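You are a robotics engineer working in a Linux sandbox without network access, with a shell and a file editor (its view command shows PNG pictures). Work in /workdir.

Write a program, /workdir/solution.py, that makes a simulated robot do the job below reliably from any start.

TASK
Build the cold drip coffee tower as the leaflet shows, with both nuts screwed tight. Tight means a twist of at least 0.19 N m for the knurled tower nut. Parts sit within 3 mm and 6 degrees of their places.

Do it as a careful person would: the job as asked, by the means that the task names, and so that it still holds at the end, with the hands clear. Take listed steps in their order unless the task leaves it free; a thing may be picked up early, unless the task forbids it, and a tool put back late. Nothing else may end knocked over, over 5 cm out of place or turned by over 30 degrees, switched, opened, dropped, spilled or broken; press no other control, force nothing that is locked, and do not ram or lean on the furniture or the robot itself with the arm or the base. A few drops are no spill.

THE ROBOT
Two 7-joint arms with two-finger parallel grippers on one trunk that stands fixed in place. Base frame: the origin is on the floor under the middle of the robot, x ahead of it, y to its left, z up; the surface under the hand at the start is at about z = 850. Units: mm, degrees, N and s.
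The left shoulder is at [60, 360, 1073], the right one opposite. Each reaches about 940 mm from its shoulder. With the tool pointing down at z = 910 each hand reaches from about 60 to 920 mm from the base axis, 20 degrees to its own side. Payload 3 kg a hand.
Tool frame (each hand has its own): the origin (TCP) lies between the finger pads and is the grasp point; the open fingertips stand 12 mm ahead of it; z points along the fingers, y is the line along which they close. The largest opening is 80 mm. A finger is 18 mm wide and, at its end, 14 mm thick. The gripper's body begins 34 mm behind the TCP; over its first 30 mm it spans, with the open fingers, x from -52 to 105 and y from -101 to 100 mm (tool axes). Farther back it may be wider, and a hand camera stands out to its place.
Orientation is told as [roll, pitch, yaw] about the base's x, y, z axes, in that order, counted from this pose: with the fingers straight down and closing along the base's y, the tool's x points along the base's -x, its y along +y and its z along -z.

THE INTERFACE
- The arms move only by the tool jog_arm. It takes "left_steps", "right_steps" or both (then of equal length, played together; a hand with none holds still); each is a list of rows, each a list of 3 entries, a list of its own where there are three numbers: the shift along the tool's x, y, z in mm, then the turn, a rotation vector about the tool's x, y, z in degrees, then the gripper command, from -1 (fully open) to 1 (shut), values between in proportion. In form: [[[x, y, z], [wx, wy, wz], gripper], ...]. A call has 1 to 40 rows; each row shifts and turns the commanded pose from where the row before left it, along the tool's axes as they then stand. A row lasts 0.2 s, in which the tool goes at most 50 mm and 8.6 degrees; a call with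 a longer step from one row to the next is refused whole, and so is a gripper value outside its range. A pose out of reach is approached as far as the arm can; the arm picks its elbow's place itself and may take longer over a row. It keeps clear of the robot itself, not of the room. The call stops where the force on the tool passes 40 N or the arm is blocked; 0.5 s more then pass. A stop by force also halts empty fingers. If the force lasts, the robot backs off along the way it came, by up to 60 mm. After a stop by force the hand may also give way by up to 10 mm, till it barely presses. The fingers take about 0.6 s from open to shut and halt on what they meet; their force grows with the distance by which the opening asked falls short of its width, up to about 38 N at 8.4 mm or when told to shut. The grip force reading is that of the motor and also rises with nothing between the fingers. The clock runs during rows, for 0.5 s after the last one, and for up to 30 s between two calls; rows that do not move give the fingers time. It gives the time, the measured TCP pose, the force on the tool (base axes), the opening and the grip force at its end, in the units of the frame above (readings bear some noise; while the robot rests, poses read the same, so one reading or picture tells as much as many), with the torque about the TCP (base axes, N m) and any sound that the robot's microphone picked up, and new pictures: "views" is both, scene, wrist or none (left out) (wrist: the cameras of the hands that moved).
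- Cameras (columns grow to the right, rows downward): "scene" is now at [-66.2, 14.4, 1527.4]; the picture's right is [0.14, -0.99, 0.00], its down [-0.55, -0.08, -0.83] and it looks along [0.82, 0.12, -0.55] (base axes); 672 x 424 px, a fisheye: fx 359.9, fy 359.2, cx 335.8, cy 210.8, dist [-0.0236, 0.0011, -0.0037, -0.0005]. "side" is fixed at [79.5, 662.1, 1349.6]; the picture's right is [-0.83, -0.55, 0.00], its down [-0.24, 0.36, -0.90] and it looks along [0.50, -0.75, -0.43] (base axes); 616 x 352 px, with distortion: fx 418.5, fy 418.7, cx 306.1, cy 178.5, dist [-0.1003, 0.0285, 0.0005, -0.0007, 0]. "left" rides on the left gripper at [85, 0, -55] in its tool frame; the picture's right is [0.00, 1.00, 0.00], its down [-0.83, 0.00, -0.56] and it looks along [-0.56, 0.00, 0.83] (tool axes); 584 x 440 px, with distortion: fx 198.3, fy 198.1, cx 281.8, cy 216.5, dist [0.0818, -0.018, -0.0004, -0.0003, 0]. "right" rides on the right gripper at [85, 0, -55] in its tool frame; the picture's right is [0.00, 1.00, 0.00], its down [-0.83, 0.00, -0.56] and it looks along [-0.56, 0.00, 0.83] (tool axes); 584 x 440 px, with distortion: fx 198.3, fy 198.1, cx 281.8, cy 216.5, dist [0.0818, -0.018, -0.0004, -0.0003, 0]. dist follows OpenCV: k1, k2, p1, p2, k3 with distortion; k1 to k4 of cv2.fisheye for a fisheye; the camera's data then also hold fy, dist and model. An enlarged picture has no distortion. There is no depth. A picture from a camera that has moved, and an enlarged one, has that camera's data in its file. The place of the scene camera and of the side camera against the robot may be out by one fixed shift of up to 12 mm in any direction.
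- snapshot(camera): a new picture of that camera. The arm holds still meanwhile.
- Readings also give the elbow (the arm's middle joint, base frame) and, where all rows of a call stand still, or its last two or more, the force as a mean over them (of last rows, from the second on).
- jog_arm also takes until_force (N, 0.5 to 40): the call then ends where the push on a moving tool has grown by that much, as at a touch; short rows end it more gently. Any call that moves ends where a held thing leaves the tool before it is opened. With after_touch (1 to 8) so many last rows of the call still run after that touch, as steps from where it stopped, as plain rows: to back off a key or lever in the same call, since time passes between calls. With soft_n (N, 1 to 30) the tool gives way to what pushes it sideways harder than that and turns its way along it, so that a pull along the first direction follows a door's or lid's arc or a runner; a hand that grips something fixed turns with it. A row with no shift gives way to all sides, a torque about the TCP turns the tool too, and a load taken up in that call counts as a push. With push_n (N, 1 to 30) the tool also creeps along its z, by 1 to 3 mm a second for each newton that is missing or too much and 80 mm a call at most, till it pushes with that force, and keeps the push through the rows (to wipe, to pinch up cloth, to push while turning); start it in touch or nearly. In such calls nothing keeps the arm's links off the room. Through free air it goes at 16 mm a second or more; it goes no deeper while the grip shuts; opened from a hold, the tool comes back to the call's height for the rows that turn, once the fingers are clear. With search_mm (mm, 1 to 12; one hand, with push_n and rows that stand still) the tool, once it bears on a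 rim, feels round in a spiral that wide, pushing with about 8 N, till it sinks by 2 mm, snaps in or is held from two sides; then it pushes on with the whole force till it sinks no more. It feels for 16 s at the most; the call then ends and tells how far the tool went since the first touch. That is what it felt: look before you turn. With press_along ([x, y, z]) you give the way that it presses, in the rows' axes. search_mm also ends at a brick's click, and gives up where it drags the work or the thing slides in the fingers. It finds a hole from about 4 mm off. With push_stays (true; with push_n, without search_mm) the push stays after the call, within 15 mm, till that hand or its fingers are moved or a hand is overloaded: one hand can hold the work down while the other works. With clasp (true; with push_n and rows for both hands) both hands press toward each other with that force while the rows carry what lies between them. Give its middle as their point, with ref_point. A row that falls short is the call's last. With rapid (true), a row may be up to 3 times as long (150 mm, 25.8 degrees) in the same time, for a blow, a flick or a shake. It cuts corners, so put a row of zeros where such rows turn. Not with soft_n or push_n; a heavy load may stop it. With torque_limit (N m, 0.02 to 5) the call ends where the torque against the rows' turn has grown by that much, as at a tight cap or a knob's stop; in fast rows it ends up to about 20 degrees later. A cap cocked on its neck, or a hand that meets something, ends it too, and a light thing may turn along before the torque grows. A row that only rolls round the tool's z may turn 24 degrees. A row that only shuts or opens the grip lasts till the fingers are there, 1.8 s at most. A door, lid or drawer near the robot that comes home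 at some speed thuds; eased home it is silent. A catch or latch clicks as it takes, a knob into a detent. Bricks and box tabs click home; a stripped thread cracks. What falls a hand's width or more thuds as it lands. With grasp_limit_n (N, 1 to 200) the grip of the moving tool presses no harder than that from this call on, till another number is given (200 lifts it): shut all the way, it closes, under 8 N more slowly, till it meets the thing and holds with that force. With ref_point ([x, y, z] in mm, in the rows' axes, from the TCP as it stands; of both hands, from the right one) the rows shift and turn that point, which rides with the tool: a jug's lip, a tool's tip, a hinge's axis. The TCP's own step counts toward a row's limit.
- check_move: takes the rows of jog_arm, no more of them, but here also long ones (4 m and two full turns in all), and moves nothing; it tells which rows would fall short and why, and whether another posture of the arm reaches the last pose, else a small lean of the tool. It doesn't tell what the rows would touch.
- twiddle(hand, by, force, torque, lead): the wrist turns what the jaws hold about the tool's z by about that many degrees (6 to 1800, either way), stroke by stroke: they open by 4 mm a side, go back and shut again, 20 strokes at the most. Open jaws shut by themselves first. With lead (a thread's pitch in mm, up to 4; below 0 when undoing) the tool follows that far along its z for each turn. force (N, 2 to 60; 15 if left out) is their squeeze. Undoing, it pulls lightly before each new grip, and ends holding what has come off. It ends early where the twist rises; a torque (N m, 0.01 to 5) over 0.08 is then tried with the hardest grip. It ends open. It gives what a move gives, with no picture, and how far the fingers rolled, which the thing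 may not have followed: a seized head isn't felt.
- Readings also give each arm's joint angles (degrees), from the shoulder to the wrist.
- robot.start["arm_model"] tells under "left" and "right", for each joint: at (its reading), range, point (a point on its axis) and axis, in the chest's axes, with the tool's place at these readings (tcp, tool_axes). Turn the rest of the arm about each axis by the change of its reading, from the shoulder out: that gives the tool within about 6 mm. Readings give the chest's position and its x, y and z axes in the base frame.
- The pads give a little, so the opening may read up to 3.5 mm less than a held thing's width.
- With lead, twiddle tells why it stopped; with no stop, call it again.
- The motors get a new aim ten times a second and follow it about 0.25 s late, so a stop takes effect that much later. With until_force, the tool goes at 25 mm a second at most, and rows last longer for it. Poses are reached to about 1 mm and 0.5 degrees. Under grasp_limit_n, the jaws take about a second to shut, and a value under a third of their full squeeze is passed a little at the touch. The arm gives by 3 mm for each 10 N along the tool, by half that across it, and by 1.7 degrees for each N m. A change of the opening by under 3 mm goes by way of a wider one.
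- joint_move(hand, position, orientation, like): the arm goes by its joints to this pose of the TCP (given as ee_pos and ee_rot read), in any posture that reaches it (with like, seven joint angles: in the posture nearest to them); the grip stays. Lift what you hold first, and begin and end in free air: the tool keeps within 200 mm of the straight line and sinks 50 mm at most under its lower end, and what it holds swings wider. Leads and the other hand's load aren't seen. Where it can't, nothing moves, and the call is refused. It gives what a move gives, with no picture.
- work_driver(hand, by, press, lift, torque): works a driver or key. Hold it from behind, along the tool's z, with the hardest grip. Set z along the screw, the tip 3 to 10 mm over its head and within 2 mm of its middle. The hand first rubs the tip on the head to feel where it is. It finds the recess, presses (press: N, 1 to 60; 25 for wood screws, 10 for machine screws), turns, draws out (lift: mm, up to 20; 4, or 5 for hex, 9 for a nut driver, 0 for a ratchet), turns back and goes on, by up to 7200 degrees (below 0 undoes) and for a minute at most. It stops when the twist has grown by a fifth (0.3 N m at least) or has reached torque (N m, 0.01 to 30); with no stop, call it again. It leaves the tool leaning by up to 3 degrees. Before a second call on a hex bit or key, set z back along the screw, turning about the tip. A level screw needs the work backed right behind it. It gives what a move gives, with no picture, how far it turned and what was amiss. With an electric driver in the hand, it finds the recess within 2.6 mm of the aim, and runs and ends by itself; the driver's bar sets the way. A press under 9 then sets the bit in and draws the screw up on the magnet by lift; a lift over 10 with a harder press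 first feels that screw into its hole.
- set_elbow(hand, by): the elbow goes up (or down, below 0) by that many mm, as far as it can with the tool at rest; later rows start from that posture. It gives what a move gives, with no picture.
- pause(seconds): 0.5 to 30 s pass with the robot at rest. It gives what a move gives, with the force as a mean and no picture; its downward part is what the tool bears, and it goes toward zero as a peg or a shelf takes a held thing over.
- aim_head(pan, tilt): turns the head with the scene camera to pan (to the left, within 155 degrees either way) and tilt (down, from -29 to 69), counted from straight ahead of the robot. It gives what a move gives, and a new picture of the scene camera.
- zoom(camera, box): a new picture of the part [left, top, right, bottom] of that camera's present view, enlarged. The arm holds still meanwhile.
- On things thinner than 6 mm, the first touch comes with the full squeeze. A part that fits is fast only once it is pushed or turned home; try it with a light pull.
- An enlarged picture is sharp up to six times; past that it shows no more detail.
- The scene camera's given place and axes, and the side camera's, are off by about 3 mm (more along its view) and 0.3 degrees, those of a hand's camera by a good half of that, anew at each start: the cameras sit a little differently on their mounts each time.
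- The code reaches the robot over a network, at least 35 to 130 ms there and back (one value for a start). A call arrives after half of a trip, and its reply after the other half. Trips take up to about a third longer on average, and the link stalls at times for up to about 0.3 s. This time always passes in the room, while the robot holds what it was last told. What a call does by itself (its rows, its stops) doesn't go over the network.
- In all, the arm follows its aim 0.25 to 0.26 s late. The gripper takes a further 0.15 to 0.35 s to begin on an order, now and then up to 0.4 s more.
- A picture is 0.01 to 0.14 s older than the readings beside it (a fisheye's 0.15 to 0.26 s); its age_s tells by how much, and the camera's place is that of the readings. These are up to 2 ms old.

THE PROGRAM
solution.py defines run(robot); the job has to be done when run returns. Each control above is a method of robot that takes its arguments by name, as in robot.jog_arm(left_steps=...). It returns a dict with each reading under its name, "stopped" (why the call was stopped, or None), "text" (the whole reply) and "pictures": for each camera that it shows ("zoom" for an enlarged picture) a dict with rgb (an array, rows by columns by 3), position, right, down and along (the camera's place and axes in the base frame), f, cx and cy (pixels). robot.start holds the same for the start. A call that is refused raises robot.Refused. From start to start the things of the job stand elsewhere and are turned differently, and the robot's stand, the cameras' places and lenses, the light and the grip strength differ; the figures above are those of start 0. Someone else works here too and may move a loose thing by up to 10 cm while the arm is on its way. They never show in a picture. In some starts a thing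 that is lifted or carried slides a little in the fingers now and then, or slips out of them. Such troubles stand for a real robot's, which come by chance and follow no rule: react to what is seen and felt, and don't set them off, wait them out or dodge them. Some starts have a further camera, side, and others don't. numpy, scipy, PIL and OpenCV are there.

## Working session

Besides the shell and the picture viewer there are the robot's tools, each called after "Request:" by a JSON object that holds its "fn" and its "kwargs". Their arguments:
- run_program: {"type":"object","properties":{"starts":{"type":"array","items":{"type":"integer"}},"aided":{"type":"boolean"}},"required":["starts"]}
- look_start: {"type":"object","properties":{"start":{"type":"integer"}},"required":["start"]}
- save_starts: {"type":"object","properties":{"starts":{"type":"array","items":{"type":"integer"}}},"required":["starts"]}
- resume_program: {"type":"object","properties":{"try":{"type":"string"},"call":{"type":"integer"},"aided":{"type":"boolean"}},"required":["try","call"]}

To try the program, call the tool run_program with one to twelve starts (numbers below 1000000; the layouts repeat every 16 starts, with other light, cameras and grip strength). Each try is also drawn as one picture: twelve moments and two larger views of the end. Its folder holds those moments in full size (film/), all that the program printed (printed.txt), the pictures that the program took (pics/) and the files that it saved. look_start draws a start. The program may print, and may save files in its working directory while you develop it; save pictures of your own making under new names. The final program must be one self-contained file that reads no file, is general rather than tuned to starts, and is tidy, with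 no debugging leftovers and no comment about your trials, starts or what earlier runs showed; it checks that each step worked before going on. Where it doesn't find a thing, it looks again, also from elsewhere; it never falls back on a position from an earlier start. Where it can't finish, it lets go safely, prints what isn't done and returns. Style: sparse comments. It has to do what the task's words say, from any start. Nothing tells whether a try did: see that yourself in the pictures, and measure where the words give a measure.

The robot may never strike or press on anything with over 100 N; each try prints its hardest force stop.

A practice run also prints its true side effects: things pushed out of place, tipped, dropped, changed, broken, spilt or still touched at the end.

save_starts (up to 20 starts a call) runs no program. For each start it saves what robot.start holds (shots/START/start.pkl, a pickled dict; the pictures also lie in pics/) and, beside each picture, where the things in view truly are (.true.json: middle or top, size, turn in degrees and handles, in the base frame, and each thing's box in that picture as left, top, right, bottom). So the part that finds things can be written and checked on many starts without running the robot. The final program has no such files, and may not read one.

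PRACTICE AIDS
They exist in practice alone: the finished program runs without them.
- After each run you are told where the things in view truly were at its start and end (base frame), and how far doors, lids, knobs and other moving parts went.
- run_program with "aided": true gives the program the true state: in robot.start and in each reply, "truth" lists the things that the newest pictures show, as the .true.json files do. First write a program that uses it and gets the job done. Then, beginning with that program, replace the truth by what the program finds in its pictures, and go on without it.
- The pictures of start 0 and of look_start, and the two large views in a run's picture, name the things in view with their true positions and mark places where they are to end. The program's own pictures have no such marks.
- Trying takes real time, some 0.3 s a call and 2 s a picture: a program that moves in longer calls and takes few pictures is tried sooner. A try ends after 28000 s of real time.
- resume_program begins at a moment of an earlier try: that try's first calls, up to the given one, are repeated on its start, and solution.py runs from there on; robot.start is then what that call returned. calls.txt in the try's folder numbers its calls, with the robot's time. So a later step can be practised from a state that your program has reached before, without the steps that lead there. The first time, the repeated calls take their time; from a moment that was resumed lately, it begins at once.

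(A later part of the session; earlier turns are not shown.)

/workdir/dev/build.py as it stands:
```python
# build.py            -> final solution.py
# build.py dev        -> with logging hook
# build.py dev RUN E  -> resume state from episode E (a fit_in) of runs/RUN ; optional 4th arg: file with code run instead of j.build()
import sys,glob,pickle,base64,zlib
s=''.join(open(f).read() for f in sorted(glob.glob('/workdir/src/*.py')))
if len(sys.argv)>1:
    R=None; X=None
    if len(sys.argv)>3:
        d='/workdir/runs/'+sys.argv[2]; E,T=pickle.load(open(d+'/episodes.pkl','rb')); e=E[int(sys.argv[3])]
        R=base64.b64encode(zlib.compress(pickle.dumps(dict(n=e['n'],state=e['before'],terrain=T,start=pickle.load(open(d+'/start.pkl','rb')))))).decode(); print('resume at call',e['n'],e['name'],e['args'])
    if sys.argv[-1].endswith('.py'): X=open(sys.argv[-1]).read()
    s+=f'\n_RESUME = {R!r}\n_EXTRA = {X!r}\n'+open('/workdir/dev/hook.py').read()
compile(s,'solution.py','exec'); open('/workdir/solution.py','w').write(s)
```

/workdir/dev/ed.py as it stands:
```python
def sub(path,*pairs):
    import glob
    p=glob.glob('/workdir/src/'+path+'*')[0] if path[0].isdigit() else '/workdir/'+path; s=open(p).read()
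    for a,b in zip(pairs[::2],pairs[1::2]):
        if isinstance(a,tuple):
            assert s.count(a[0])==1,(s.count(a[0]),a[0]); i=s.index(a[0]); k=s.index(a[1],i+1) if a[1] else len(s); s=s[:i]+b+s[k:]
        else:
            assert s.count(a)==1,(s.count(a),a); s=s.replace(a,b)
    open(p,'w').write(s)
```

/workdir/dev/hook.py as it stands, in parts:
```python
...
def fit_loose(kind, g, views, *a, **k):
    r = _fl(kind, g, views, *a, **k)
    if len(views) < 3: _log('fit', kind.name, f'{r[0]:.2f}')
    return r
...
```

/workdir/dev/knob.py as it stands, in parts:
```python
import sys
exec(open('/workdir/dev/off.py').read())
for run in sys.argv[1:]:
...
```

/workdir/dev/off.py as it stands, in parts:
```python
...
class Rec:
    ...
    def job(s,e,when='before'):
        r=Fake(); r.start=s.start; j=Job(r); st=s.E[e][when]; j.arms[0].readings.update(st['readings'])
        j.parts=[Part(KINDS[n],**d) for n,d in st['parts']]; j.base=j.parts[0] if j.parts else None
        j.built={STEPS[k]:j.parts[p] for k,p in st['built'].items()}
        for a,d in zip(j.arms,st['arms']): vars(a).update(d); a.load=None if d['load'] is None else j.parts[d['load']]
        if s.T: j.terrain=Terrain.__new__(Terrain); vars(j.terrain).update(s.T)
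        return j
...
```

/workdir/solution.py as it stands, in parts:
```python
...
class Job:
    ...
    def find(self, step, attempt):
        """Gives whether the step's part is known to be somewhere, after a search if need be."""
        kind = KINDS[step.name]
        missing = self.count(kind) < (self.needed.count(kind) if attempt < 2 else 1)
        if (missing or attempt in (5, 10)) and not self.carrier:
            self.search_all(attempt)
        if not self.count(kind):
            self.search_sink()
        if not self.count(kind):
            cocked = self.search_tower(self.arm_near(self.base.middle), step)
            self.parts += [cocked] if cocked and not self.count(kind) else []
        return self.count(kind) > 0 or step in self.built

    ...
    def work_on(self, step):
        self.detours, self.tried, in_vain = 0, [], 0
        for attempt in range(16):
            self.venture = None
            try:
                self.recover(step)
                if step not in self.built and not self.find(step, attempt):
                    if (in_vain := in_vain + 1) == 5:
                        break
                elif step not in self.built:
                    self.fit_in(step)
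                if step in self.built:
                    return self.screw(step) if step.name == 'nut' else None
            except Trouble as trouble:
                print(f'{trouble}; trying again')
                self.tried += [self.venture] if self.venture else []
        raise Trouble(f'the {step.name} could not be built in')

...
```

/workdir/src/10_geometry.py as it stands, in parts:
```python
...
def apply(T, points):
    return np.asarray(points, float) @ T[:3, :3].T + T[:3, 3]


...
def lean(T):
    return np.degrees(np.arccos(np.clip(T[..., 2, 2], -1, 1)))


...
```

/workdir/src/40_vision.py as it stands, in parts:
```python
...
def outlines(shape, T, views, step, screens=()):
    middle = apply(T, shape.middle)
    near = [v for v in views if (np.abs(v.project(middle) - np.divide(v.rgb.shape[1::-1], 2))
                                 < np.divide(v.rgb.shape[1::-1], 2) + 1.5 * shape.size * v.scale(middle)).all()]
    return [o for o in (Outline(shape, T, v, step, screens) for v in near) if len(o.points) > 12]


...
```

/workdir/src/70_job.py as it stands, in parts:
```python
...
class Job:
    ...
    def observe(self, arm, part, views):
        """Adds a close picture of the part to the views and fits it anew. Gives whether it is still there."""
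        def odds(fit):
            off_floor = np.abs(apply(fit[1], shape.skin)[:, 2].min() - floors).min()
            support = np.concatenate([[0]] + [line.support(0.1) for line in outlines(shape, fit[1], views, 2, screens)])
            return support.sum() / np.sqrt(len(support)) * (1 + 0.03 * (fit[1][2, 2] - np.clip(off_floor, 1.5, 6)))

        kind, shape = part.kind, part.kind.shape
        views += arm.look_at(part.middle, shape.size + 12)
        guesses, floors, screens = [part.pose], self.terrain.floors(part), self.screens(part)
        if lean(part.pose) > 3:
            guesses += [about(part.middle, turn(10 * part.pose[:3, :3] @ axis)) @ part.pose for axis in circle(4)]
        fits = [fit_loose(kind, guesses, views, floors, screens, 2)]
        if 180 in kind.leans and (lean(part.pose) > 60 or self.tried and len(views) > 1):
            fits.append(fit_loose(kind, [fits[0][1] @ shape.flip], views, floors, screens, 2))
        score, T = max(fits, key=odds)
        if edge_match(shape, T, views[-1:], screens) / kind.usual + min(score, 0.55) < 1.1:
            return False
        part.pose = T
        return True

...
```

```bash
cd /workdir; cat > dev/flip.py <<'E'
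exec(open('/workdir/dev/off.py').read())
import os
for run in sys.argv[1:]:
    R=Rec(os.path.basename(run)); out=[]
    for e,E in enumerate(R.E):
        if E['name']!='observe': continue
        views=R.views(e)
        if len(views)<2: continue
        j=R.job(e); part=j.parts[E['args'][1][1]]; kind,shape=part.kind,part.kind.shape
        if 180 not in kind.leans or lean(part.pose)>60: continue
        floors,screens=j.terrain.floors(part),j.screens(part)
        def odds(fit):
            off_floor = np.abs(apply(fit[1], shape.skin)[:, 2].min() - floors).min()
            support = np.concatenate([[0]] + [line.support(0.1) for line in outlines(shape, fit[1], views, 2, screens)])
            return support.sum() / np.sqrt(len(support)) * (1 + 0.03 * (fit[1][2, 2] - np.clip(off_floor, 1.5, 6)))
        a=fit_loose(kind,[part.pose],views,floors,screens,2); b=fit_loose(kind,[a[1]@shape.flip],views,floors,screens,2)
        print(os.path.basename(run),e,kind.name.replace(' ','_'),'%.2f %.2f %.3f'%(a[0],b[0],odds(b)/odds(a)),flush=True)
E
ls -d runs/04[012]_* runs/035_* > /tmp/rl; (timeout 500 python3 dev/flip.py $(sed -n '1~2p' /tmp/rl) > /tmp/f1 2>&1 &  timeout 500 python3 dev/flip.py $(sed -n '2~2p' /tmp/rl) > /tmp/f2 2>&1; wait); cat /tmp/f1 /tmp/f2 | sort -k6 -n -r | head -20; cat /tmp/f1 /tmp/f2 | awk '{n[$3]++; if($6>m[$3])m[$3]=$6; s[$3]+=$6} END {for(k in n) print k,n[k],s[k]/n[k],m[k]}'
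```

```text
042_start706 258 nut 0.62 0.88 1.416
042_start706 204 nut 0.79 0.95 1.202
040_start519 10 carafe 0.84 0.79 0.901
035_start311 10 carafe 0.79 0.74 0.884
041_start611 10 carafe 0.95 0.85 0.878
042_start714 19 carafe 0.78 0.74 0.872
042_start711 10 carafe 0.85 0.81 0.869
042_start90004 10 carafe 0.93 0.88 0.865
042_start713 10 carafe 0.91 0.83 0.862
040_start518 10 carafe 0.45 0.41 0.858
035_start307 10 carafe 0.94 0.85 0.851
040_start522 10 carafe 0.94 0.83 0.850
035_start314 10 carafe 0.91 0.82 0.845
041_start612 10 carafe 0.84 0.77 0.844
040_start518 32 carafe 0.88 0.77 0.840
040_start515 10 carafe 0.97 0.89 0.840
035_start307 19 carafe 0.83 0.74 0.827
042_start714 10 carafe 0.93 0.81 0.824
040_start526 10 carafe 0.79 0.74 0.824
041_start609 10 carafe 1.05 0.95 0.822
funnel 44 0.603068 0.796
nut 85 0.654282 1.416
lid 42 0.479167 0.600
tank 39 0.542667 0.624
spreader 41 0.503171 0.590
grounds_glass 41 0.633829 0.692
valve 44 0.656386 0.741
carafe 45 0.816933 0.901
```

```bash
cd /workdir; cat > /tmp/e.py <<'E'
exec(open('/workdir/dev/ed.py').read())
sub('70', "(lean(part.pose) > 60 or self.tried and len(views) > 1)", "(lean(part.pose) > 60 or len(views) > 1)")
E
python3 /tmp/e.py; W=170 dev/lg 042_start706 1056 1078; W=170 dev/lg 042_start706 1168 1176;  W=170 dev/lg 042_start706 1196 1211; for r in 040_start514 035_start306; do grep "< refit_tower" runs/$r/log.txt | sed -E 's/ +/ /g; s/\[ /[/g' | awk '$1>500' | awk '{printf "%s ", $NF} END {print ""}'; done
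```

```text
1056 1462.2 < refit_tower True d[0.1 -0.56 -0.12] r[0.02 0.05 -1.23] [710.9 -46.8 850.6] lean 0.1 yaw 166.5
1057 1463.3 . joint r 0 [770.5 -61.0 1119.2] [-0.3 20.2 132.5] F [0.0 0.0 0.4] T [0.01 -0.04 0.02] w 39.7 
1058 1467.5 . jog_a r 17 [771.5 -61.8 1118.9] [0.2 20.0 -128.4] F [0.8 -0.3 -0.5] T [-0.01 -0.04 -0.02] w 39.7 
1059 1468.4 . joint r 0 [771.4 -61.7 1119.4] [0.2 20.0 -128.5] F [0.3 -0.2 0.1] T [-0.05 0.02 0.0] w 39.7 
1060 1469.6 . jog_a r 1 [772.0 -62.4 1119.2] [0.3 20.1 -128.5] F [3.4 -1.8 0.4] T [0.01 -0.02 0.01] w 25.3 
1061 1473.6 . jog_a r 17 {'torque_limit': 0.22} [771.9 -62.3 1118.9] [-0.1 20.0 131.3] F [5.0 -1.0 1.0] T [-0.14 0.09 0.05] w 25.3 
1062 1475.2 . jog_a r 1 [771.9 -62.4 1119.0] [-0.1 20.1 131.3] F [0.1 0.5 -0.6] T [0.0 -0.01 -0.01] w 40.4 
1063 1475.2 < refit_tower True d[0.13 -0.66 -0.03] r[0.01 0.04 -0.65] [711. -47.4 850.6] lean 0.1 yaw 165.9
1064 1476.3 . joint r 0 [770.8 -62.6 1118.9] [-0.1 20.1 131.3] F [-0.6 0.0 -0.7] T [0.01 0.03 0.01] w 40.4 
1065 1480.3 . jog_a r 17 [770.9 -62.4 1118.6] [0.0 20.3 -129.2] F [-0.6 -0.6 0.5] T [-0.01 -0.03 0.0] w 40.4 
1066 1481.2 . joint r 0 [770.7 -62.2 1118.5] [0.0 20.2 -129.3] F [0.0 -0.1 0.0] T [-0.03 -0.01 0.0] w 40.4 
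1067 1482.4 . jog_a r 1 [772.3 -63.5 1118.4] [0.0 20.3 -129.4] F [5.1 0.1 0.4] T [0.06 0.07 -0.03] w 25.4 
1068 1486.4 . jog_a r 17 {'torque_limit': 0.23} [772.3 -64.0 1118.1] [-0.1 20.2 130.8] F [1.8 -2.7 0.6] T [0.01 0.02 0.0] w 25.4 
1069 1487.6 . jog_a r 1 [770.7 -62.5 1119.3] [-0.1 20.2 130.7] F [-0.1 -0.1 0.0] T [0.0 0.01 -0.01] w 40.2 
1070 1487.6 < refit_tower True d[0.13 -0.65 0.] r[0.02 0.03 -0.7] [711.2 -48.1 850.6] lean 0.1 yaw 165.2
1071 1488.7 . joint r 0 [770.9 -63.7 1118.2] [-0.1 20.2 130.8] F [-0.2 -0.2 -0.4] T [-0.02 -0.02 -0.01] w 40.2 
1072 1492.8 . jog_a r 17 [771.4 -64.3 1118.3] [0.1 20.1 -129.5] F [-0.3 0.0 -0.8] T [-0.02 0.02 -0.01] w 40.2 
1073 1493.6 . joint r 0 [771.5 -64.4 1117.9] [0.1 20.1 -129.8] F [0.4 0.8 0.4] T [0.04 0.0 0.0] w 40.2 
1074 1494.8 . jog_a r 1 [771.7 -65.7 1117.8] [0.1 20.1 -129.9] F [3.6 -0.7 0.0] T [0.01 0.02 -0.03] w 25.0 
1075 1498.8 . jog_a r 17 {'torque_limit': 0.23} [771.7 -65.1 1117.5] [0.0 20.0 130.0] F [2.4 -1.4 -1.0] T [-0.02 0.03 -0.01] w 25.0 
1076 1499.8 . jog_a r 1 [771.4 -63.7 1118.2] [0.0 20.0 130.0] F [-0.5 0.2 0.3] T [0.03 0.02 0.01] w 40.0 
1077 1499.8 < refit_tower True d[0.34 -0.76 0.04] r[0.01 0.02 -0.66] [711.5 -48.9 850.7] lean 0.1 yaw 164.5
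1078 1500.9 . joint r 0 [770.8 -65.8 1118.0] [0.0 20.0 130.0] F [-0.3 0.4 0.3] T [-0.01 -0.04 0.01] w 40.0 
1168 1666.8 < refit_tower True d[-0.1 -0.07 0.11] r[-0.01 -0.01 0.05] [713.4 -56.9 851.2] lean 0.2 yaw 158.3
1169 1667.8 . joint r 0 [771.6 -80.9 1113.9] [-0.1 19.9 123.2] F [0.0 0.3 0.1] T [0.01 0.05 0.01] w 39.4 
1170 1671.9 . jog_a r 17 [771.5 -79.8 1114.0] [0.0 20.2 -136.7] F [0.9 -0.4 0.7] T [-0.01 0.04 -0.01] w 39.4 
1171 1672.7 . joint r 0 [771.7 -80.0 1113.9] [0.0 20.2 -136.9] F [0.0 0.1 0.1] T [0.01 0.0 0.01] w 39.4 
1172 1673.9 . jog_a r 1 [772.1 -81.1 1114.3] [-0.1 20.1 -136.9] F [2.0 -1.0 0.8] T [0.03 0.06 -0.04] w 24.9 
1173 1678.2 . jog_a r 17 {'torque_limit': 0.24} [772.1 -80.0 1114.1] [-0.2 20.1 123.2] F [6.5 0.6 0.7] T [0.03 -0.12 0.0] w 24.8 
1174 1680.6 . jog_a r 1 [772.3 -79.6 1114.1] [-0.1 20.1 123.1] F [0.2 0.4 -0.5] T [0.03 -0.02 -0.01] w 39.9 
1175 1680.6 < refit_tower True d[0.33 0.11 0.01] r[0.01 0. -0.16] [713.8 -56.8 851.2] lean 0.2 yaw 158.2
1176 1681.7 . joint r 0 [771.3 -80.2 1113.1] [0.0 20.1 123.1] F [0.5 0.3 -0.4] T [0.01 -0.01 0.01] w 39.9 
1196 1719.3 < refit_tower True d[-0.02 0.09 -0.03] r[0.01 0. -0.13] [714.1 -56.9 851.2] lean 0.2 yaw 158.1
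1197 1720.4 . joint r 0 [771.7 -80.5 1112.1] [-0.2 19.8 123.1] F [0.1 0.1 -0.9] T [0.01 0.02 -0.02] w 39.9 
1198 1724.5 . jog_a r 17 [771.9 -80.9 1113.1] [-0.2 20.4 -136.9] F [0.6 -0.4 0.1] T [-0.02 0.0 -0.03] w 39.9 
1199 1725.5 . joint r 0 [771.9 -80.8 1112.0] [-0.3 20.4 -137.1] F [-0.2 0.7 -0.1] T [-0.04 0.01 0.03] w 39.9 
1200 1726.7 . jog_a r 1 [772.5 -81.7 1112.0] [-0.3 20.4 -137.1] F [2.7 -0.8 0.9] T [-0.02 0.01 0.0] w 24.7 
1201 1730.5 . jog_a r 17 {'torque_limit': 0.22} [772.1 -80.2 1111.7] [-0.2 20.0 136.6] F [3.6 1.5 0.1] T [-0.09 0.01 -0.14] w 24.7 stopped in row 16 (right hand): the tor
1202 1732.1 . jog_a r 1 [772.0 -80.3 1111.6] [-0.2 20.0 137.1] F [1.4 0.1 0.4] T [0.05 0.01 -0.03] w 39.5 
1203 1732.1 < refit_tower True d[0.01 -0.89 -0.04] r[0.01 0.03 0.02] [714.1 -57.8 851.1] lean 0.2 yaw 158.1
1204 1733.2 . joint r 0 [772.3 -81.3 1111.7] [-0.2 20.0 136.6] F [0.9 0.7 0.9] T [-0.01 0.01 0.01] w 39.5 
1205 1736.2 . jog_a r 12 [772.4 -81.8 1111.5] [-0.1 20.1 -151.7] F [-0.3 0.2 0.0] T [0.02 -0.01 -0.06] w 39.5 
1206 1737.1 . joint r 0 [772.3 -81.5 1112.3] [-0.1 20.0 -151.9] F [0.5 -1.1 0.0] T [0.01 0.04 0.01] w 39.5 
1207 1738.3 . jog_a r 1 [772.5 -81.7 1112.4] [-0.1 20.0 -151.9] F [1.5 -0.8 0.0] T [0.08 0.15 -0.05] w 24.7 
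1208 1739.7 . jog_a r 12 {'torque_limit': 0.31000000000000005} [772.0 -81.6 1112.3] [0.0 20.1 -164.4] F [1.0 -0.4 -0.4] T [0.0 0.05 -0.11] w 25.1 stopped in row 3 (right 
1209 1740.7 . jog_a r 1 [772.0 -81.6 1112.3] [0.0 20.1 -164.2] F [0.6 0.4 0.6] T [0.06 -0.01 -0.04] w 40.0 
1210 1741.5 . jog_a r 1 [772.0 -81.7 1112.3] [0.0 20.1 -164.2] F [0.0 -0.4 -0.4] T [0.03 0.02 0.0] w 40.0 
1211 1743.2 . jog_a r 5 [771.8 -81.3 1157.1] [0.0 20.1 -164.2] F [-0.4 -1.1 -0.4] T [0.01 0.03 0.01] w 40.0 
1211 1743.2 < screw 
1211 1743.2 > recover E297 ('step' 13 'valve')
1211 1743.2 < recover 
1211 1743.2 > fit_in E298 ('step' 13 'valve')
1211 1743.2 > choose_grip E299 ('step' 13 'valve')
1211 1743.2 < choose_grip right part [460.5 -230.6 851.2] lean 24.6 yaw 78.3 grasp [0. 0. 48.] lean 180.0 yaw -153.0 tool [480.4 -230.8 894.8] lean 155.4 yaw -77.1 q [13.
1211 1743.2 > pick E300 
168.7 168.8 168.7 168.8 169.0 168.9 169.0 168.9 168.8 168.7 168.8 168.2 168.1 168.0 167.9 168.7 168.5 168.3 167.7 167.6 167.7 167.4 167.3 167.2 167.2 167.1 166.5 166.6 166.5 166.2 165.8 165.5 165.3 165.3 165.4 165.2 165.1 165.1 165.0 165.2 165.3 165.5 165.5 165.5 165.4 
168.7 168.6 168.7 168.5 168.5 168.3 168.0 167.8 167.0 167.1 167.0 167.0 166.5 166.5 166.6 166.9 166.6 166.6 166.3 166.3 166.3 166.3 166.3 166.3 166.2 166.3 166.2 166.0 165.6 165.5 165.4 165.3 165.4 165.4 165.3 165.3 164.9 164.9 164.9 164.8 164.8 164.7 164.7 164.8 164.7 164.6 164.4 164.4 164.2 164.2 164.1 164.0 163.6 163.6 163.5 163.1 162.8 162.8 162.3 162.2 162.0 161.7 161.3 161.4 160.9 160.8 160.6 160.7 160.8 160.3 160.5 160.5 160.9 160.4 160.9 160.8 160.8 160.6 
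```

```bash
cd /workdir; for r in 041_start612 042_start123464; do n=$(grep -m1 "! pick" runs/$r/log.txt | awk '{print $1}'); W=200 dev/lg $r | sed -n '/13 .valve/,/bung/p' | grep -v -E "refit_tower True|TEXT|refit_hold" | head -40;  W=200 dev/lg $r $((n-4)) $n; done
```

```text
 622 1037.6 > fit_in E195 ('step' 13 'valve')
 622 1037.6 < choose_grip left part [390.5 -99.1 858.6] lean 0.2 yaw 89.9 grasp [0. 0. 48.] lean 180.0 yaw -15.0 tool [390.3 -99.2 906.6] lean 179.8 yaw 74.9 q [54. 9. -0. 121. -0. 51. -51.]
 625 1040.8 < observe True d[-0.07 0.52 0.] r[-0.17 0.46 0.15] [390.4 -98.6 858.6] lean 0.3 yaw 90.1 
 627 1044.2 < observe False d[0. 0. 0.] r[0. 0. -0.] [390.4 -98.6 858.6] lean 0.3 yaw 90.1 
 635 1057.3 < search_near 
 635 1057.3 > fit_in E202 ('step' 13 'valve')
 635 1057.3 < choose_grip right part [385.7 -175.9 895.3] lean 132.9 yaw 4.3 grasp [2.8 1. 12.5] lean 80.0 yaw 20.6 tool [394.9 -182.1 889.] lean 145.9 yaw -34.6 q [14. 3. 1. 132. 19. 75. -143.]
 639 1077.0 < observe True d[-1.14 0.89 -0.44] r[-1.06 -0.97 -0.07] [384.6 -175. 894.9] lean 131.5 yaw 5.1 
 641 1080.6 < observe True d[0.43 -0.25 0.26] r[-0.19 0.11 0.16] [385. -175.3 895.1] lean 131.5 yaw 5.4 
 649 1100.0 > fit_in E211 ('step' 13 'valve')
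 649 1100.0 < choose_grip right part [513.1 -168. 895.2] lean 130.8 yaw -9.4 grasp [2.8 1. 13.] lean 90.0 yaw 20.2 tool [522.3 -175.4 889.] lean 139.2 yaw 141.2 q [3. 21. 4. 109. 27. 82. 34.]
 651 1107.1 < observe True d[3.55 3.21 0.21] r[-3.35 3.83 -0.85] [516.7 -164.8 895.4] lean 131.5 yaw -6.6 
 653 1110.7 < observe True d[-0.03 0.09 -1.17] r[-0.09 0.17 0.1] [516.6 -164.7 894.2] lean 131.6 yaw -6.4 
 661 1134.3 > fit_in E220 ('step' 13 'valve')
 661 1134.3 < choose_grip left part [544.8 -193.2 866.6] lean 65.5 yaw -81.4 grasp [2.1 0.2 52.1] lean 135.0 yaw 5.3 tool [508.5 -164. 890.1] lean 156.1 yaw -50.7 q [63. 20. -11. 114. -24. 30. -156.]
 666 1146.2 < observe False d[0. 0. 0.] r[-0. 0. -0.] [544.8 -193.2 866.6] lean 65.5 yaw -81.4 
 673 1154.7 < search_near 
 673 1154.7 > fit_in E226 ('step' 13 'valve')
 673 1154.7 < choose_grip right part [535.3 -195.4 877.4] lean 89.8 yaw -139.7 grasp [8.5 2. 49.5] lean 120.0 yaw 13.0 tool [501.9 -158.9 885.9] lean 147.0 yaw -58.6 q [35. -7. -2. 150. -59. 33. -43.]
 678 1186.3 < observe True d[-0.05 -0.73 0.84] r[-3.13 0.64 -0.95] [535.3 -196.1 878.2] lean 91.8 yaw -144.8 
 680 1190.4 ! pick Trouble('the hand met something on its way to the valve')
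 680 1190.4 ! fit_in Trouble('the hand met something on its way to the valve')
 728 1246.3 < search_near 
 728 1246.3 < search_all 
 728 1246.3 > fit_in E235 ('step' 13 'valve')
 728 1246.3 < choose_grip left part [535.1 -195.5 878.1] lean 90.8 yaw -142.2 grasp [7.5 1.7 50.8] lean 105.0 yaw -167.1 tool [501.3 -157.4 884.9] lean 158.3 yaw 125.3 q [62. 20. -9. 113. -23. 33. 18.
 733 1269.1 < observe True d[1.15 -0.64 -0.52] r[0.55 1.26 0.45] [536.2 -196.2 877.6] lean 89.6 yaw -139.4 
 735 1273.0 < observe True d[-1.01 0.68 0.86] r[-0.05 0.06 -0.05] [535.2 -195.5 878.5] lean 89.6 yaw -139.5 
 770 1309.3 < inspect False [0.1 -0.5 219.8] lean 0.0 yaw 78.3 
 770 1309.3 > fit_in E249 ('step' 13 'valve')
 770 1309.3 < choose_grip left part [512.7 20.3 1069.7] lean 0.1 yaw 176.2 grasp [0. 0. 48.] lean 180.0 yaw -0.0 tool [512.8 20.3 1117.7] lean 179.9 yaw 176.2 q [37. 1. 0. 99. 0. 80. 33.]
 772 1312.9 < observe True d[-0.33 0.24 0.] r[-0.02 0.21 -0.17] [512.4 20.5 1069.7] lean 0.3 yaw 176.0 
 774 1316.3 < observe True d[0.12 0.1 0.06] r[0.13 -0.19 0.15] [512.5 20.6 1069.8] lean 0.1 yaw 176.2 
 806 1352.9 < inspect True [0.1 0.8 220.] lean 0.0 yaw 0.1 
 806 1352.9 > fit_in E263 ('step' 14 'bung')
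 676 1184.7 . joint r 0 [504.7 -390.9 1135.8] [-22.5 14.8 47.4] F [0.0 -0.1 -0.3] T [-0.02 0.0 -0.02] w 32.9 
 677 1186.3 . joint r 0 [462.9 -139.4 952.9] [-17.2 28.8 121.4] F [0.3 -0.5 0.0] T [0.0 0.02 0.01] w 32.9 
 678 1186.3 fit valve 1.05
 678 1186.3 fit valve 0.70
 678 1186.3 < observe True d[-0.05 -0.73 0.84] r[-3.13 0.64 -0.95] [535.3 -196.1 878.2] lean 91.8 yaw -144.8 
 679 1189.3 . jog_a r 12 {'uf': 4} [476.6 -143.3 928.9] [-14.7 30.8 121.5] F [0.0 0.4 0.3] T [0.0 -0.01 0.01] w 30.6 stopped in row 8 (right hand): the force on the tool changed by as much as was aske
 680 1190.4 . jog_a r 3 [463.7 -137.7 952.3] [-17.1 29.2 121.6] F [0.0 -0.4 -1.1] T [0.02 -0.01 0.04] w 30.6 
 680 1190.4 ! pick Trouble('the hand met something on its way to the valve')
 680 1190.4 ! fit_in Trouble('the hand met something on its way to the valve')
 680 1190.4 > recover E230 ('step' 13 'valve')
 680 1190.4 < recover 
 680 1190.4 > search_all E231 
 680 1190.4 > survey E232 left 
 592 1045.7 > fit_in E198 ('step' 13 'valve')
 592 1045.7 < choose_grip left part [477.3 -169.2 885.7] lean 130.1 yaw -21.8 grasp [-2.9 0.7 13.] lean 90.0 yaw 167.3 tool [465.8 -172. 879.5] lean 137.6 yaw 17.4 q [40. 21. 23. 118. -76. 42. -49.]
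 595 1051.6 < observe True d[-0.79 -0.27 0.48] r[0.64 -1.38 0.74] [476.5 -169.4 886.2] lean 131.6 yaw -20.1 
 597 1055.2 < observe True d[0.1 -0.23 -1.26] r[-0.28 -0.27 -0.05] [476.6 -169.7 884.9] lean 131.8 yaw -20.3 
 599 1060.2 ! pick Trouble('the hand met something on its way to the valve')
 599 1060.2 ! fit_in Trouble('the hand met something on its way to the valve')
 599 1060.2 > fit_in E204 ('step' 13 'valve')
 599 1060.2 < choose_grip right part [476.6 -169.7 884.9] lean 131.8 yaw -20.3 grasp [-2.9 0.7 13.] lean 90.0 yaw 167.0 tool [465.4 -172.6 878.4] lean 136.1 yaw 18.2 q [19. -16. 9. 162. -105. 20. -65.
 604 1071.3 < observe True d[0.44 -1.09 -0.14] r[0.73 0.7 -0.2] [477.1 -170.8 884.8] lean 131.4 yaw -20.1 
 606 1074.8 < observe True d[-0.52 0.37 1.84] r[-0.75 -0.6 -0.4] [476.6 -170.4 886.6] lean 131.7 yaw -21.0 
 614 1094.4 > fit_in E213 ('step' 13 'valve')
 614 1094.4 < choose_grip right part [612.4 -151.5 894.7] lean 130.6 yaw -17.5 grasp [-2.9 0.7 13.] lean 90.0 yaw 166.9 tool [600.5 -151.9 888.6] lean 139.4 yaw 2.1 q [5. 4. 13. 139. -101. 11. -67.]
 616 1097.7 < observe True d[-0.02 -1.54 0.23] r[2.01 -0.68 -0.49] [612.3 -153.1 895.] lean 131.3 yaw -15.7 
 618 1101.4 < observe True d[-0.1 -0.15 -0.54] r[0.75 -0.22 0.16] [612.2 -153.2 894.4] lean 131.5 yaw -14.7 
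 628 1126.8 > fit_in E222 ('step' 13 'valve')
 628 1126.8 < choose_grip left part [589.9 -173.8 866.7] lean 65.8 yaw 106.4 grasp [-2.3 1.2 51.5] lean 120.0 yaw 152.1 tool [599.4 -128.8 890.1] lean 165.4 yaw -110.3 q [74. 32. -36. 100. 27. 41. 97.
 633 1137.2 < observe False d[0. 0. 0.] r[-0. 0. -0.] [589.9 -173.8 866.7] lean 65.8 yaw 106.4 
 641 1155.1 < search_near 
 641 1155.1 > fit_in E228 ('step' 13 'valve')
 641 1155.1 < choose_grip right part [597.2 -169.4 876.6] lean 88.4 yaw 165.7 grasp [-5.8 3.9 48.3] lean 95.0 yaw 146.2 tool [606.2 -122.2 884.9] lean 173.9 yaw -102.0 q [27. 14. -2. 118. -7. 47. -48.
 644 1184.5 < observe True d[-0.49 0.34 0.48] r[-1.45 -1.36 -0.65] [596.7 -169.1 877.1] lean 89.6 yaw 167.1 
 646 1188.3 < observe True d[0.03 -0.01 -0.15] r[-0.09 -0.04 0.01] [596.8 -169.1 876.9] lean 89.7 yaw 167.2 
 695 1230.5 < search_all 
 695 1230.5 > fit_in E240 ('step' 13 'valve')
 695 1230.5 < choose_grip right part [593.1 -172.7 860.] lean 54.4 yaw 135.0 grasp [-1.4 1.6 50.1] lean 135.0 yaw 131.9 tool [594.8 -133.1 890.8] lean 165.2 yaw -103.9 q [32. 10. -4. 123. -19. 45. -36
 697 1257.3 < observe True d[0.19 0.67 -0.59] r[1.71 -0.73 -0.18] [593.3 -172. 859.4] lean 52.7 yaw 133.3 
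 699 1261.5 < observe True d[-0.07 0.02 0.02] r[-0.21 0.23 0.02] [593.3 -172. 859.5] lean 52.9 yaw 133.6 
 726 1289.5 < refit_tower False d[0. 0. 0.] r[0. 0. -0.] [617.1 31.2 849.7] lean 0.2 yaw -91.9
 733 1301.0 < inspect False [0.1 -0.1 219.5] lean 0.0 yaw -152.1 
 733 1301.0 > fit_in E254 ('step' 13 'valve')
 733 1301.0 < choose_grip left part [617.5 31.5 1069.3] lean 0.2 yaw 116.0 grasp [0. 0. 48.] lean 180.0 yaw -90.0 tool [617.6 31.6 1117.3] lean 179.8 yaw 26.0 q [30. 17. 0. 78. 0. 86. -124.]
 736 1308.5 < observe True d[0.01 0.12 -0.] r[0.17 -0.39 0.24] [617.5 31.6 1069.3] lean 0.3 yaw 116.2 
 738 1311.9 < observe True d[-0.22 -0.21 -0.39] r[-0.01 0.06 -0.2] [617.3 31.4 1068.9] lean 0.2 yaw 116.0 
 770 1350.5 < inspect True [-0. 0.1 219.6] lean 0.0 yaw 0.1 
 770 1350.5 > fit_in E268 ('step' 14 'bung')
 595 1051.6 fit valve 1.22
 595 1051.6 fit valve 0.75
 595 1051.6 < observe True d[-0.79 -0.27 0.48] r[0.64 -1.38 0.74] [476.5 -169.4 886.2] lean 131.6 yaw -20.1 
 596 1055.2 . jog_a l 12 {'uf': 4} [440.8 -170.9 905.4] [14.6 41.6 -162.3] F [0.6 0.1 0.0] T [-0.01 -0.02 0.0] w 27.8 
 597 1055.2 fit valve 1.20
 597 1055.2 fit valve 0.79
 597 1055.2 < observe True d[0.1 -0.23 -1.26] r[-0.28 -0.27 -0.05] [476.6 -169.7 884.9] lean 131.8 yaw -20.3 
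 598 1058.2 . jog_a l 10 {'uf': 4} [455.0 -172.3 887.8] [15.4 41.9 -161.8] F [0.5 -0.9 -0.6] T [0.01 0.0 0.0] w 27.8 stopped in row 7 (left hand): the force on the tool changed by as much as was asked
 599 1060.2 . jog_a l 7 [413.0 -166.5 939.4] [15.0 40.1 -162.3] F [0.0 0.3 -0.6] T [-0.01 0.05 -0.01] w 27.8 
 599 1060.2 ! pick Trouble('the hand met something on its way to the valve')
 599 1060.2 ! fit_in Trouble('the hand met something on its way to the valve')
 599 1060.2 > recover E203 ('step' 13 'valve')
 599 1060.2 < recover 
 599 1060.2 > fit_in E204 ('step' 13 'valve')
 599 1060.2 > choose_grip E205 ('step' 13 'valve')
 599 1060.2 < choose_grip right part [476.6 -169.7 884.9] lean 131.8 yaw -20.3 grasp [-2.9 0.7 13.] lean 90.0 yaw 167.0 tool [465.4 -172.6 878.4] lean 136.1 yaw 18.2 q [19. -16. 9. 162. -105. 20. -65.
 599 1060.2 > pick E206 
```

```bash
cd /workdir; cat > /tmp/e.py <<'E'
exec(open('/workdir/dev/ed.py').read())
sub('70', "attempt in (5, 10))", "attempt in (5, 10, 17))", "for attempt in range(16):", "for attempt in range(24):")
E
python3 /tmp/e.py; python3 dev/build.py; cp -r src keep/src_043; cp solution.py keep/solution_043.py; python3 -c "import solution"; python3 -m pyflakes solution.py 2>&1 | head; wc solution.py; awk 'length>125' solution.py | wc -l; grep -n -E "open\(|pickle|print\(|truth|import " solution.py; sed -n 1,14p solution.py
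```

```text
python3.13: No module named pyflakes
  2155  13914 113291 solution.py
0
2:import itertools
3:from collections import Counter
4:from contextlib import suppress
5:from dataclasses import dataclass
6:from functools import cache, cached_property, partial
8:import cv2
9:import numpy as np
10:from scipy.sparse.csgraph import dijkstra
11:from scipy.spatial import cKDTree
12:from scipy.spatial.transform import Rotation
2087:            print('The fingers slip on a seated nut before the full twist is felt: it may not be tight.')
2122:                print(f'{trouble}; trying again')
2132:                print(f'{trouble}; looking again')
2154:        print(f'Stopped: {trouble}. Not built in:', ', '.join(step.name for step in STEPS if step not in job.built))
"""Builds the cold drip coffee tower. Units: mm, degrees, N. Poses are 4x4 matrices in the base frame."""
import itertools
from collections import Counter
from contextlib import suppress
from dataclasses import dataclass
from functools import cache, cached_property, partial

import cv2
import numpy as np
from scipy.sparse.csgraph import dijkstra
from scipy.spatial import cKDTree
from scipy.spatial.transform import Rotation

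X, Y, Z = np.eye(3)
```

```bash
cd /workdir; grep -n "#" solution.py | grep -v -- "-----" | sed -E 's/^([0-9]+):.*#/\1 #/'
```

```text
375 # half the sink's opening, and so on
376 # its foot, spout and lever, from the sink's middle
410 # the merit of a clear sighting
411 # width and height of the places to hold it, the best first
412 # how it can lie when it has fallen over
413 # the turn after which it looks the same; 0 if it is round
439 # its pose on the tower's base, once it is built in
452 # Ranges of lightness, warmth and greenness (log units, against the counter).
775 # one picture tells little about the distance
981 # the part in the hand, and its pose in the tool frame
1125 # how far a slanted hand turns a nut at a time
1147 # how far it slides in
1148 # how far above its seat it is let go
1170 # the tool's pose in the part's frame
1173 # the posture at the stand-off
1174 # with a way, the part is not lifted but drawn along under the fingertips
1182 # arms and tool poses that came to nothing
1183 # how much is given up of the allowance round the arm and the backdrop
1281 # the camera should see the part from its side, and below the fingers
1292 # then the pads keep to its upper side, clear of the floor
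1334 # its rim may be in reach where its middle is not
1494 # in the support's frame
1499 # how far a nut runs down its rod, in all and in one turn
1500 # N m that a nut stands only on its seat
1501 # N m; a weak grip slips at the first ones
1508 # the fingers don't fit into the glass
1699 # the tower may hide it now
1823 # rows stray a little, so a fingertip may have grazed the floor
1856 # after a fall it may have been taken by the wrong end
2002 # it is checked by feel as it is screwed down
2052 # the seat is only felt in a call that begins loose
2077 # so that the pads meet the knurl differently each time
```

Request:
{"fn": "run_program", "kwargs": {"starts": [1602,1603,1608,1609,1611,1614]}}

```text
start 1602: the program ran to its end; ended at 1369 s after 927 calls; force stops 0; side effects: none; picture: runs/043_start1602/film.png
truly, at the start (base frame, mm): tower base middle [713.0, -45.0, 979.0], turned 169.0 degrees; glass carafe middle [593.0, -378.0, 890.0], turned -167.0 degrees; carafe funnel middle [613.0, -258.0, 866.0], turned 81.0 degrees; brass column middle [745.0, 290.0, 908.0], turned -90.0 degrees; brass column middle [745.0, 240.0, 908.0], turned -90.0 degrees; brass column middle [745.0, 190.0, 908.0], turned -90.0 degrees; brass column middle [745.0, 140.0, 908.0], turned -90.0 degrees; dark shelf middle [665.0, 215.0, 873.0], turned -90.0 degrees; pale shelf middle [575.0, 215.0, 873.0], turned -90.0 degrees; grounds glass middle [751.0, -197.0, 894.0], turned -110.0 degrees; filter disc middle [567.0, -51.0, 874.0], turned 136.0 degrees; drip spreader middle [545.0, -132.0, 865.0], turned 142.0 degrees; drip valve middle [477.0, -233.0, 869.0], turned 79.0 degrees; tank bung middle [585.0, 332.0, 861.0], turned -115.0 degrees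; water tank middle [733.0, -637.0, 735.0], turned 170.0 degrees; tank lid middle [879.0, -155.0, 863.0], turned -166.0 degrees
truly, at the end (base frame, mm): tower base middle [715.0, -50.0, 979.0], turned 164.0 degrees; glass carafe middle [715.0, -50.0, 910.0], turned -20.0 degrees; carafe funnel middle [715.0, -49.0, 947.0], turned 125.0 degrees; brass column middle [655.0, -33.0, 924.0], turned -150.0 degrees; brass column middle [774.0, -67.0, 924.0], turned -97.0 degrees; brass column middle [655.0, -33.0, 1034.0], turned -106.0 degrees; brass column middle [774.0, -67.0, 1034.0], turned -16.0 degrees; dark shelf middle [715.0, -50.0, 979.0], turned 164.0 degrees; pale shelf middle [715.0, -50.0, 1089.0], turned -16.0 degrees; grounds glass middle [715.0, -49.0, 1010.0], turned -126.0 degrees; filter disc middle [714.0, -49.0, 1012.0], turned -164.0 degrees; drip spreader middle [714.0, -48.0, 1047.0], turned 65.0 degrees; drip valve middle [717.0, -43.0, 1094.0], turned 164.0 degrees; tank bung middle [715.0, -50.0, 1110.0], turned 171.0 degrees; water tank middle [716.0, -50.0, 1150.0], turned -98.0 degrees; tank lid middle [716.0, -50.0, 1202.0], turned -167.0 degrees

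start 1603: the program ran to its end; ended at 1358 s after 812 calls; force stops 0; side effects: none; picture: runs/043_start1603/film.png
truly, at the start (base frame, mm): tower base middle [620.0, -63.0, 979.0], turned -1.0 degrees; glass carafe middle [774.0, -4.0, 886.0], turned -17.0 degrees; carafe funnel middle [809.0, -114.0, 858.0], turned -121.0 degrees; brass column middle [745.0, 240.0, 908.0], turned -90.0 degrees; brass column middle [745.0, 190.0, 908.0], turned -90.0 degrees; brass column middle [745.0, 140.0, 908.0], turned -90.0 degrees; brass column middle [745.0, 90.0, 908.0], turned -90.0 degrees; dark shelf middle [665.0, 165.0, 873.0], turned -90.0 degrees; pale shelf middle [575.0, 165.0, 873.0], turned -90.0 degrees; grounds glass middle [664.0, -334.0, 894.0], turned 61.0 degrees; filter disc middle [577.0, -345.0, 882.0], turned 88.0 degrees; drip spreader middle [595.0, -174.0, 863.0], turned 0.0 degrees; drip valve middle [465.0, -278.0, 875.0], turned -123.0 degrees; tank bung middle [520.0, 299.0, 856.0], turned -153.0 degrees; water tank middle [858.0, -287.0, 896.0], turned -176.0 degrees; tank lid middle [637.0, -431.0, 864.0], turned 164.0 degrees
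truly, at the end (base frame, mm): tower base middle [619.0, -61.0, 979.0], turned -3.0 degrees; glass carafe middle [620.0, -61.0, 910.0], turned -20.0 degrees; carafe funnel middle [620.0, -60.0, 947.0], turned -18.0 degrees; brass column middle [557.0, -58.0, 1034.0], turned -123.0 degrees; brass column middle [681.0, -64.0, 924.0], turned 27.0 degrees; brass column middle [557.0, -58.0, 924.0], turned -140.0 degrees; brass column middle [681.0, -64.0, 1034.0], turned -95.0 degrees; dark shelf middle [619.0, -62.0, 979.0], turned -3.0 degrees; pale shelf middle [619.0, -61.0, 1089.0], turned 177.0 degrees; grounds glass middle [620.0, -61.0, 1010.0], turned 73.0 degrees; filter disc middle [620.0, -60.0, 1012.0], turned 116.0 degrees; drip spreader middle [620.0, -61.0, 1047.0], turned -33.0 degrees; drip valve middle [619.0, -68.0, 1094.0], turned -2.0 degrees; tank bung middle [619.0, -61.0, 1110.0], turned 173.0 degrees; water tank middle [619.0, -61.0, 1150.0], turned -149.0 degrees; tank lid middle [620.0, -61.0, 1202.0], turned -153.0 degrees

start 1608: the program ran to its end; ended at 1819 s after 1067 calls; force stops 0; side effects: drip valve on the floor; picture: runs/043_start1608/film.png
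truly, at the start (base frame, mm): tower base middle [617.0, 31.0, 979.0], turned -92.0 degrees; glass carafe middle [855.0, -240.0, 886.0], turned -149.0 degrees; carafe funnel middle [716.0, -120.0, 866.0], turned -79.0 degrees; brass column middle [745.0, 340.0, 908.0], turned -90.0 degrees; brass column middle [745.0, 290.0, 908.0], turned -90.0 degrees; brass column middle [745.0, 240.0, 908.0], turned -90.0 degrees; brass column middle [745.0, 190.0, 908.0], turned -90.0 degrees; dark shelf middle [665.0, 265.0, 873.0], turned -90.0 degrees; pale shelf middle [575.0, 265.0, 873.0], turned -90.0 degrees; grounds glass middle [884.0, -151.0, 886.0], turned 117.0 degrees; filter disc middle [765.0, 28.0, 874.0], turned 88.0 degrees; drip spreader middle [596.0, -294.0, 866.0], turned 82.0 degrees; drip valve middle [459.0, -168.0, 868.0], turned -20.0 degrees; tank bung middle [500.0, 453.0, 856.0], turned -144.0 degrees; water tank middle [731.0, -297.0, 904.0], turned 26.0 degrees; tank lid middle [506.0, -19.0, 863.0], turned -67.0 degrees
truly, at the end (base frame, mm): tower base middle [618.0, 32.0, 979.0], turned -93.0 degrees; glass carafe middle [618.0, 31.0, 910.0], turned -152.0 degrees; carafe funnel middle [619.0, 31.0, 947.0], turned -7.0 degrees; brass column middle [621.0, 93.0, 924.0], turned -152.0 degrees; brass column middle [614.0, -31.0, 1034.0], turned -124.0 degrees; brass column middle [614.0, -30.0, 924.0], turned 41.0 degrees; brass column middle [622.0, 94.0, 1034.0], turned -93.0 degrees; dark shelf middle [618.0, 31.0, 979.0], turned -93.0 degrees; pale shelf middle [618.0, 32.0, 1089.0], turned -94.0 degrees; grounds glass middle [617.0, 32.0, 1010.0], turned 98.0 degrees; filter disc middle [617.0, 32.0, 1012.0], turned 81.0 degrees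; drip spreader middle [617.0, 31.0, 1047.0], turned 124.0 degrees; drip valve middle [272.0, -203.0, 17.0], turned 151.0 degrees; tank bung middle [500.0, 453.0, 856.0], turned -144.0 degrees; water tank middle [731.0, -297.0, 904.0], turned 26.0 degrees; tank lid middle [506.0, -19.0, 863.0], turned -67.0 degrees
the filter slipped out of the fingers; trying again
the valve slipped out of the fingers; trying again
Stopped: the valve could not be built in. Not built in: valve, bung, tank, lid

start 1609: the program ran to its end; ended at 1226 s after 715 calls; force stops 0; side effects: none; picture: runs/043_start1609/film.png
truly, at the start (base frame, mm): tower base middle [619.0, -17.0, 979.0], turned -95.0 degrees; glass carafe middle [809.0, -16.0, 886.0], turned 44.0 degrees; carafe funnel middle [556.0, -178.0, 866.0], turned 139.0 degrees; brass column middle [745.0, 290.0, 908.0], turned -90.0 degrees; brass column middle [745.0, 240.0, 908.0], turned -90.0 degrees; brass column middle [745.0, 190.0, 908.0], turned -90.0 degrees; brass column middle [745.0, 140.0, 908.0], turned -90.0 degrees; dark shelf middle [665.0, 215.0, 873.0], turned -90.0 degrees; pale shelf middle [575.0, 215.0, 873.0], turned -90.0 degrees; grounds glass middle [919.0, -221.0, 886.0], turned -5.0 degrees; filter disc middle [507.0, -4.0, 874.0], turned 87.0 degrees; drip spreader middle [556.0, -350.0, 866.0], turned 103.0 degrees; drip valve middle [680.0, -352.0, 868.0], turned -127.0 degrees; tank bung middle [749.0, 68.0, 856.0], turned -124.0 degrees; water tank middle [860.0, -135.0, 896.0], turned 94.0 degrees; tank lid middle [733.0, -188.0, 871.0], turned 151.0 degrees
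truly, at the end (base frame, mm): tower base middle [620.0, -16.0, 979.0], turned -97.0 degrees; glass carafe middle [620.0, -16.0, 910.0], turned -37.0 degrees; carafe funnel middle [619.0, -15.0, 947.0], turned -108.0 degrees; brass column middle [627.0, 45.0, 924.0], turned -156.0 degrees; brass column middle [613.0, -78.0, 1034.0], turned -128.0 degrees; brass column middle [613.0, -78.0, 924.0], turned -35.0 degrees; brass column middle [627.0, 45.0, 1034.0], turned -96.0 degrees; dark shelf middle [620.0, -17.0, 979.0], turned -97.0 degrees; pale shelf middle [620.0, -16.0, 1089.0], turned -97.0 degrees; grounds glass middle [620.0, -17.0, 1010.0], turned -57.0 degrees; filter disc middle [620.0, -16.0, 1012.0], turned 66.0 degrees; drip spreader middle [620.0, -16.0, 1047.0], turned 7.0 degrees; drip valve middle [613.0, -15.0, 1094.0], turned -97.0 degrees; tank bung middle [620.0, -16.0, 1110.0], turned -145.0 degrees; water tank middle [620.0, -16.0, 1150.0], turned 102.0 degrees; tank lid middle [620.0, -16.0, 1202.0], turned 145.0 degrees

start 1611: the program ran to its end; ended at 1190 s after 726 calls; force stops 0; side effects: none; picture: runs/043_start1611/film.png
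truly, at the start (base frame, mm): tower base middle [653.0, 26.0, 979.0], turned -4.0 degrees; glass carafe middle [510.0, -96.0, 894.0], turned -80.0 degrees; carafe funnel middle [450.0, 26.0, 858.0], turned -150.0 degrees; brass column middle [693.0, 332.0, 908.0], turned -90.0 degrees; brass column middle [693.0, 282.0, 908.0], turned -90.0 degrees; brass column middle [693.0, 232.0, 908.0], turned -90.0 degrees; brass column middle [694.0, 182.0, 908.0], turned -90.0 degrees; dark shelf middle [613.0, 256.0, 873.0], turned -90.0 degrees; pale shelf middle [523.0, 256.0, 873.0], turned -90.0 degrees; grounds glass middle [681.0, -209.0, 894.0], turned -89.0 degrees; filter disc middle [841.0, -75.0, 874.0], turned 142.0 degrees; drip spreader middle [790.0, -318.0, 858.0], turned 104.0 degrees; drip valve middle [449.0, -178.0, 882.0], turned -58.0 degrees; tank bung middle [445.0, 301.0, 864.0], turned -178.0 degrees; water tank middle [833.0, -205.0, 896.0], turned -27.0 degrees; tank lid middle [586.0, -299.0, 871.0], turned 123.0 degrees
truly, at the end (base frame, mm): tower base middle [653.0, 27.0, 979.0], turned -4.0 degrees; glass carafe middle [654.0, 27.0, 910.0], turned 20.0 degrees; carafe funnel middle [653.0, 27.0, 947.0], turned -154.0 degrees; brass column middle [714.0, 22.0, 924.0], turned -154.0 degrees; brass column middle [591.0, 32.0, 924.0], turned -79.0 degrees; brass column middle [715.0, 23.0, 1034.0], turned -84.0 degrees; brass column middle [591.0, 32.0, 1034.0], turned -109.0 degrees; dark shelf middle [653.0, 27.0, 979.0], turned 175.0 degrees; pale shelf middle [653.0, 27.0, 1089.0], turned 176.0 degrees; grounds glass middle [652.0, 27.0, 1010.0], turned -79.0 degrees; filter disc middle [652.0, 26.0, 1012.0], turned 138.0 degrees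; drip spreader middle [653.0, 27.0, 1047.0], turned 115.0 degrees; drip valve middle [652.0, 20.0, 1094.0], turned -4.0 degrees; tank bung middle [653.0, 28.0, 1110.0], turned 161.0 degrees; water tank middle [654.0, 27.0, 1150.0], turned -2.0 degrees; tank lid middle [653.0, 27.0, 1202.0], turned 44.0 degrees

start 1614: the program ran to its end; ended at 1176 s after 721 calls; force stops 0; side effects: none; picture: runs/043_start1614/film.png
truly, at the start (base frame, mm): tower base middle [669.0, -6.0, 979.0], turned -90.0 degrees; glass carafe middle [815.0, 1.0, 886.0], turned 89.0 degrees; carafe funnel middle [559.0, 23.0, 858.0], turned 100.0 degrees; brass column middle [728.0, 283.0, 908.0], turned -90.0 degrees; brass column middle [728.0, 233.0, 908.0], turned -90.0 degrees; brass column middle [729.0, 183.0, 908.0], turned -90.0 degrees; brass column middle [729.0, 133.0, 908.0], turned -90.0 degrees; dark shelf middle [649.0, 208.0, 873.0], turned -90.0 degrees; pale shelf middle [559.0, 207.0, 873.0], turned -90.0 degrees; grounds glass middle [847.0, -155.0, 886.0], turned -2.0 degrees; filter disc middle [501.0, -131.0, 882.0], turned -130.0 degrees; drip spreader middle [625.0, -174.0, 866.0], turned 36.0 degrees; drip valve middle [494.0, -340.0, 882.0], turned -131.0 degrees; tank bung middle [577.0, -59.0, 856.0], turned -152.0 degrees; water tank middle [513.0, -220.0, 904.0], turned -6.0 degrees; tank lid middle [723.0, -197.0, 871.0], turned 128.0 degrees
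truly, at the end (base frame, mm): tower base middle [668.0, -6.0, 979.0], turned -91.0 degrees; glass carafe middle [668.0, -5.0, 910.0], turned 13.0 degrees; carafe funnel middle [669.0, -6.0, 947.0], turned 69.0 degrees; brass column middle [668.0, -68.0, 924.0], turned -30.0 degrees; brass column middle [669.0, 56.0, 924.0], turned -105.0 degrees; brass column middle [667.0, -67.0, 1034.0], turned -79.0 degrees; brass column middle [669.0, 56.0, 1034.0], turned -75.0 degrees; dark shelf middle [668.0, -6.0, 979.0], turned -90.0 degrees; pale shelf middle [668.0, -5.0, 1089.0], turned -90.0 degrees; grounds glass middle [668.0, -6.0, 1010.0], turned 57.0 degrees; filter disc middle [669.0, -6.0, 1012.0], turned -130.0 degrees; drip spreader middle [668.0, -6.0, 1047.0], turned 5.0 degrees; drip valve middle [661.0, -5.0, 1094.0], turned -91.0 degrees; tank bung middle [669.0, -5.0, 1110.0], turned -136.0 degrees; water tank middle [669.0, -4.0, 1150.0], turned -96.0 degrees; tank lid middle [669.0, -4.0, 1202.0], turned 172.0 degrees
```

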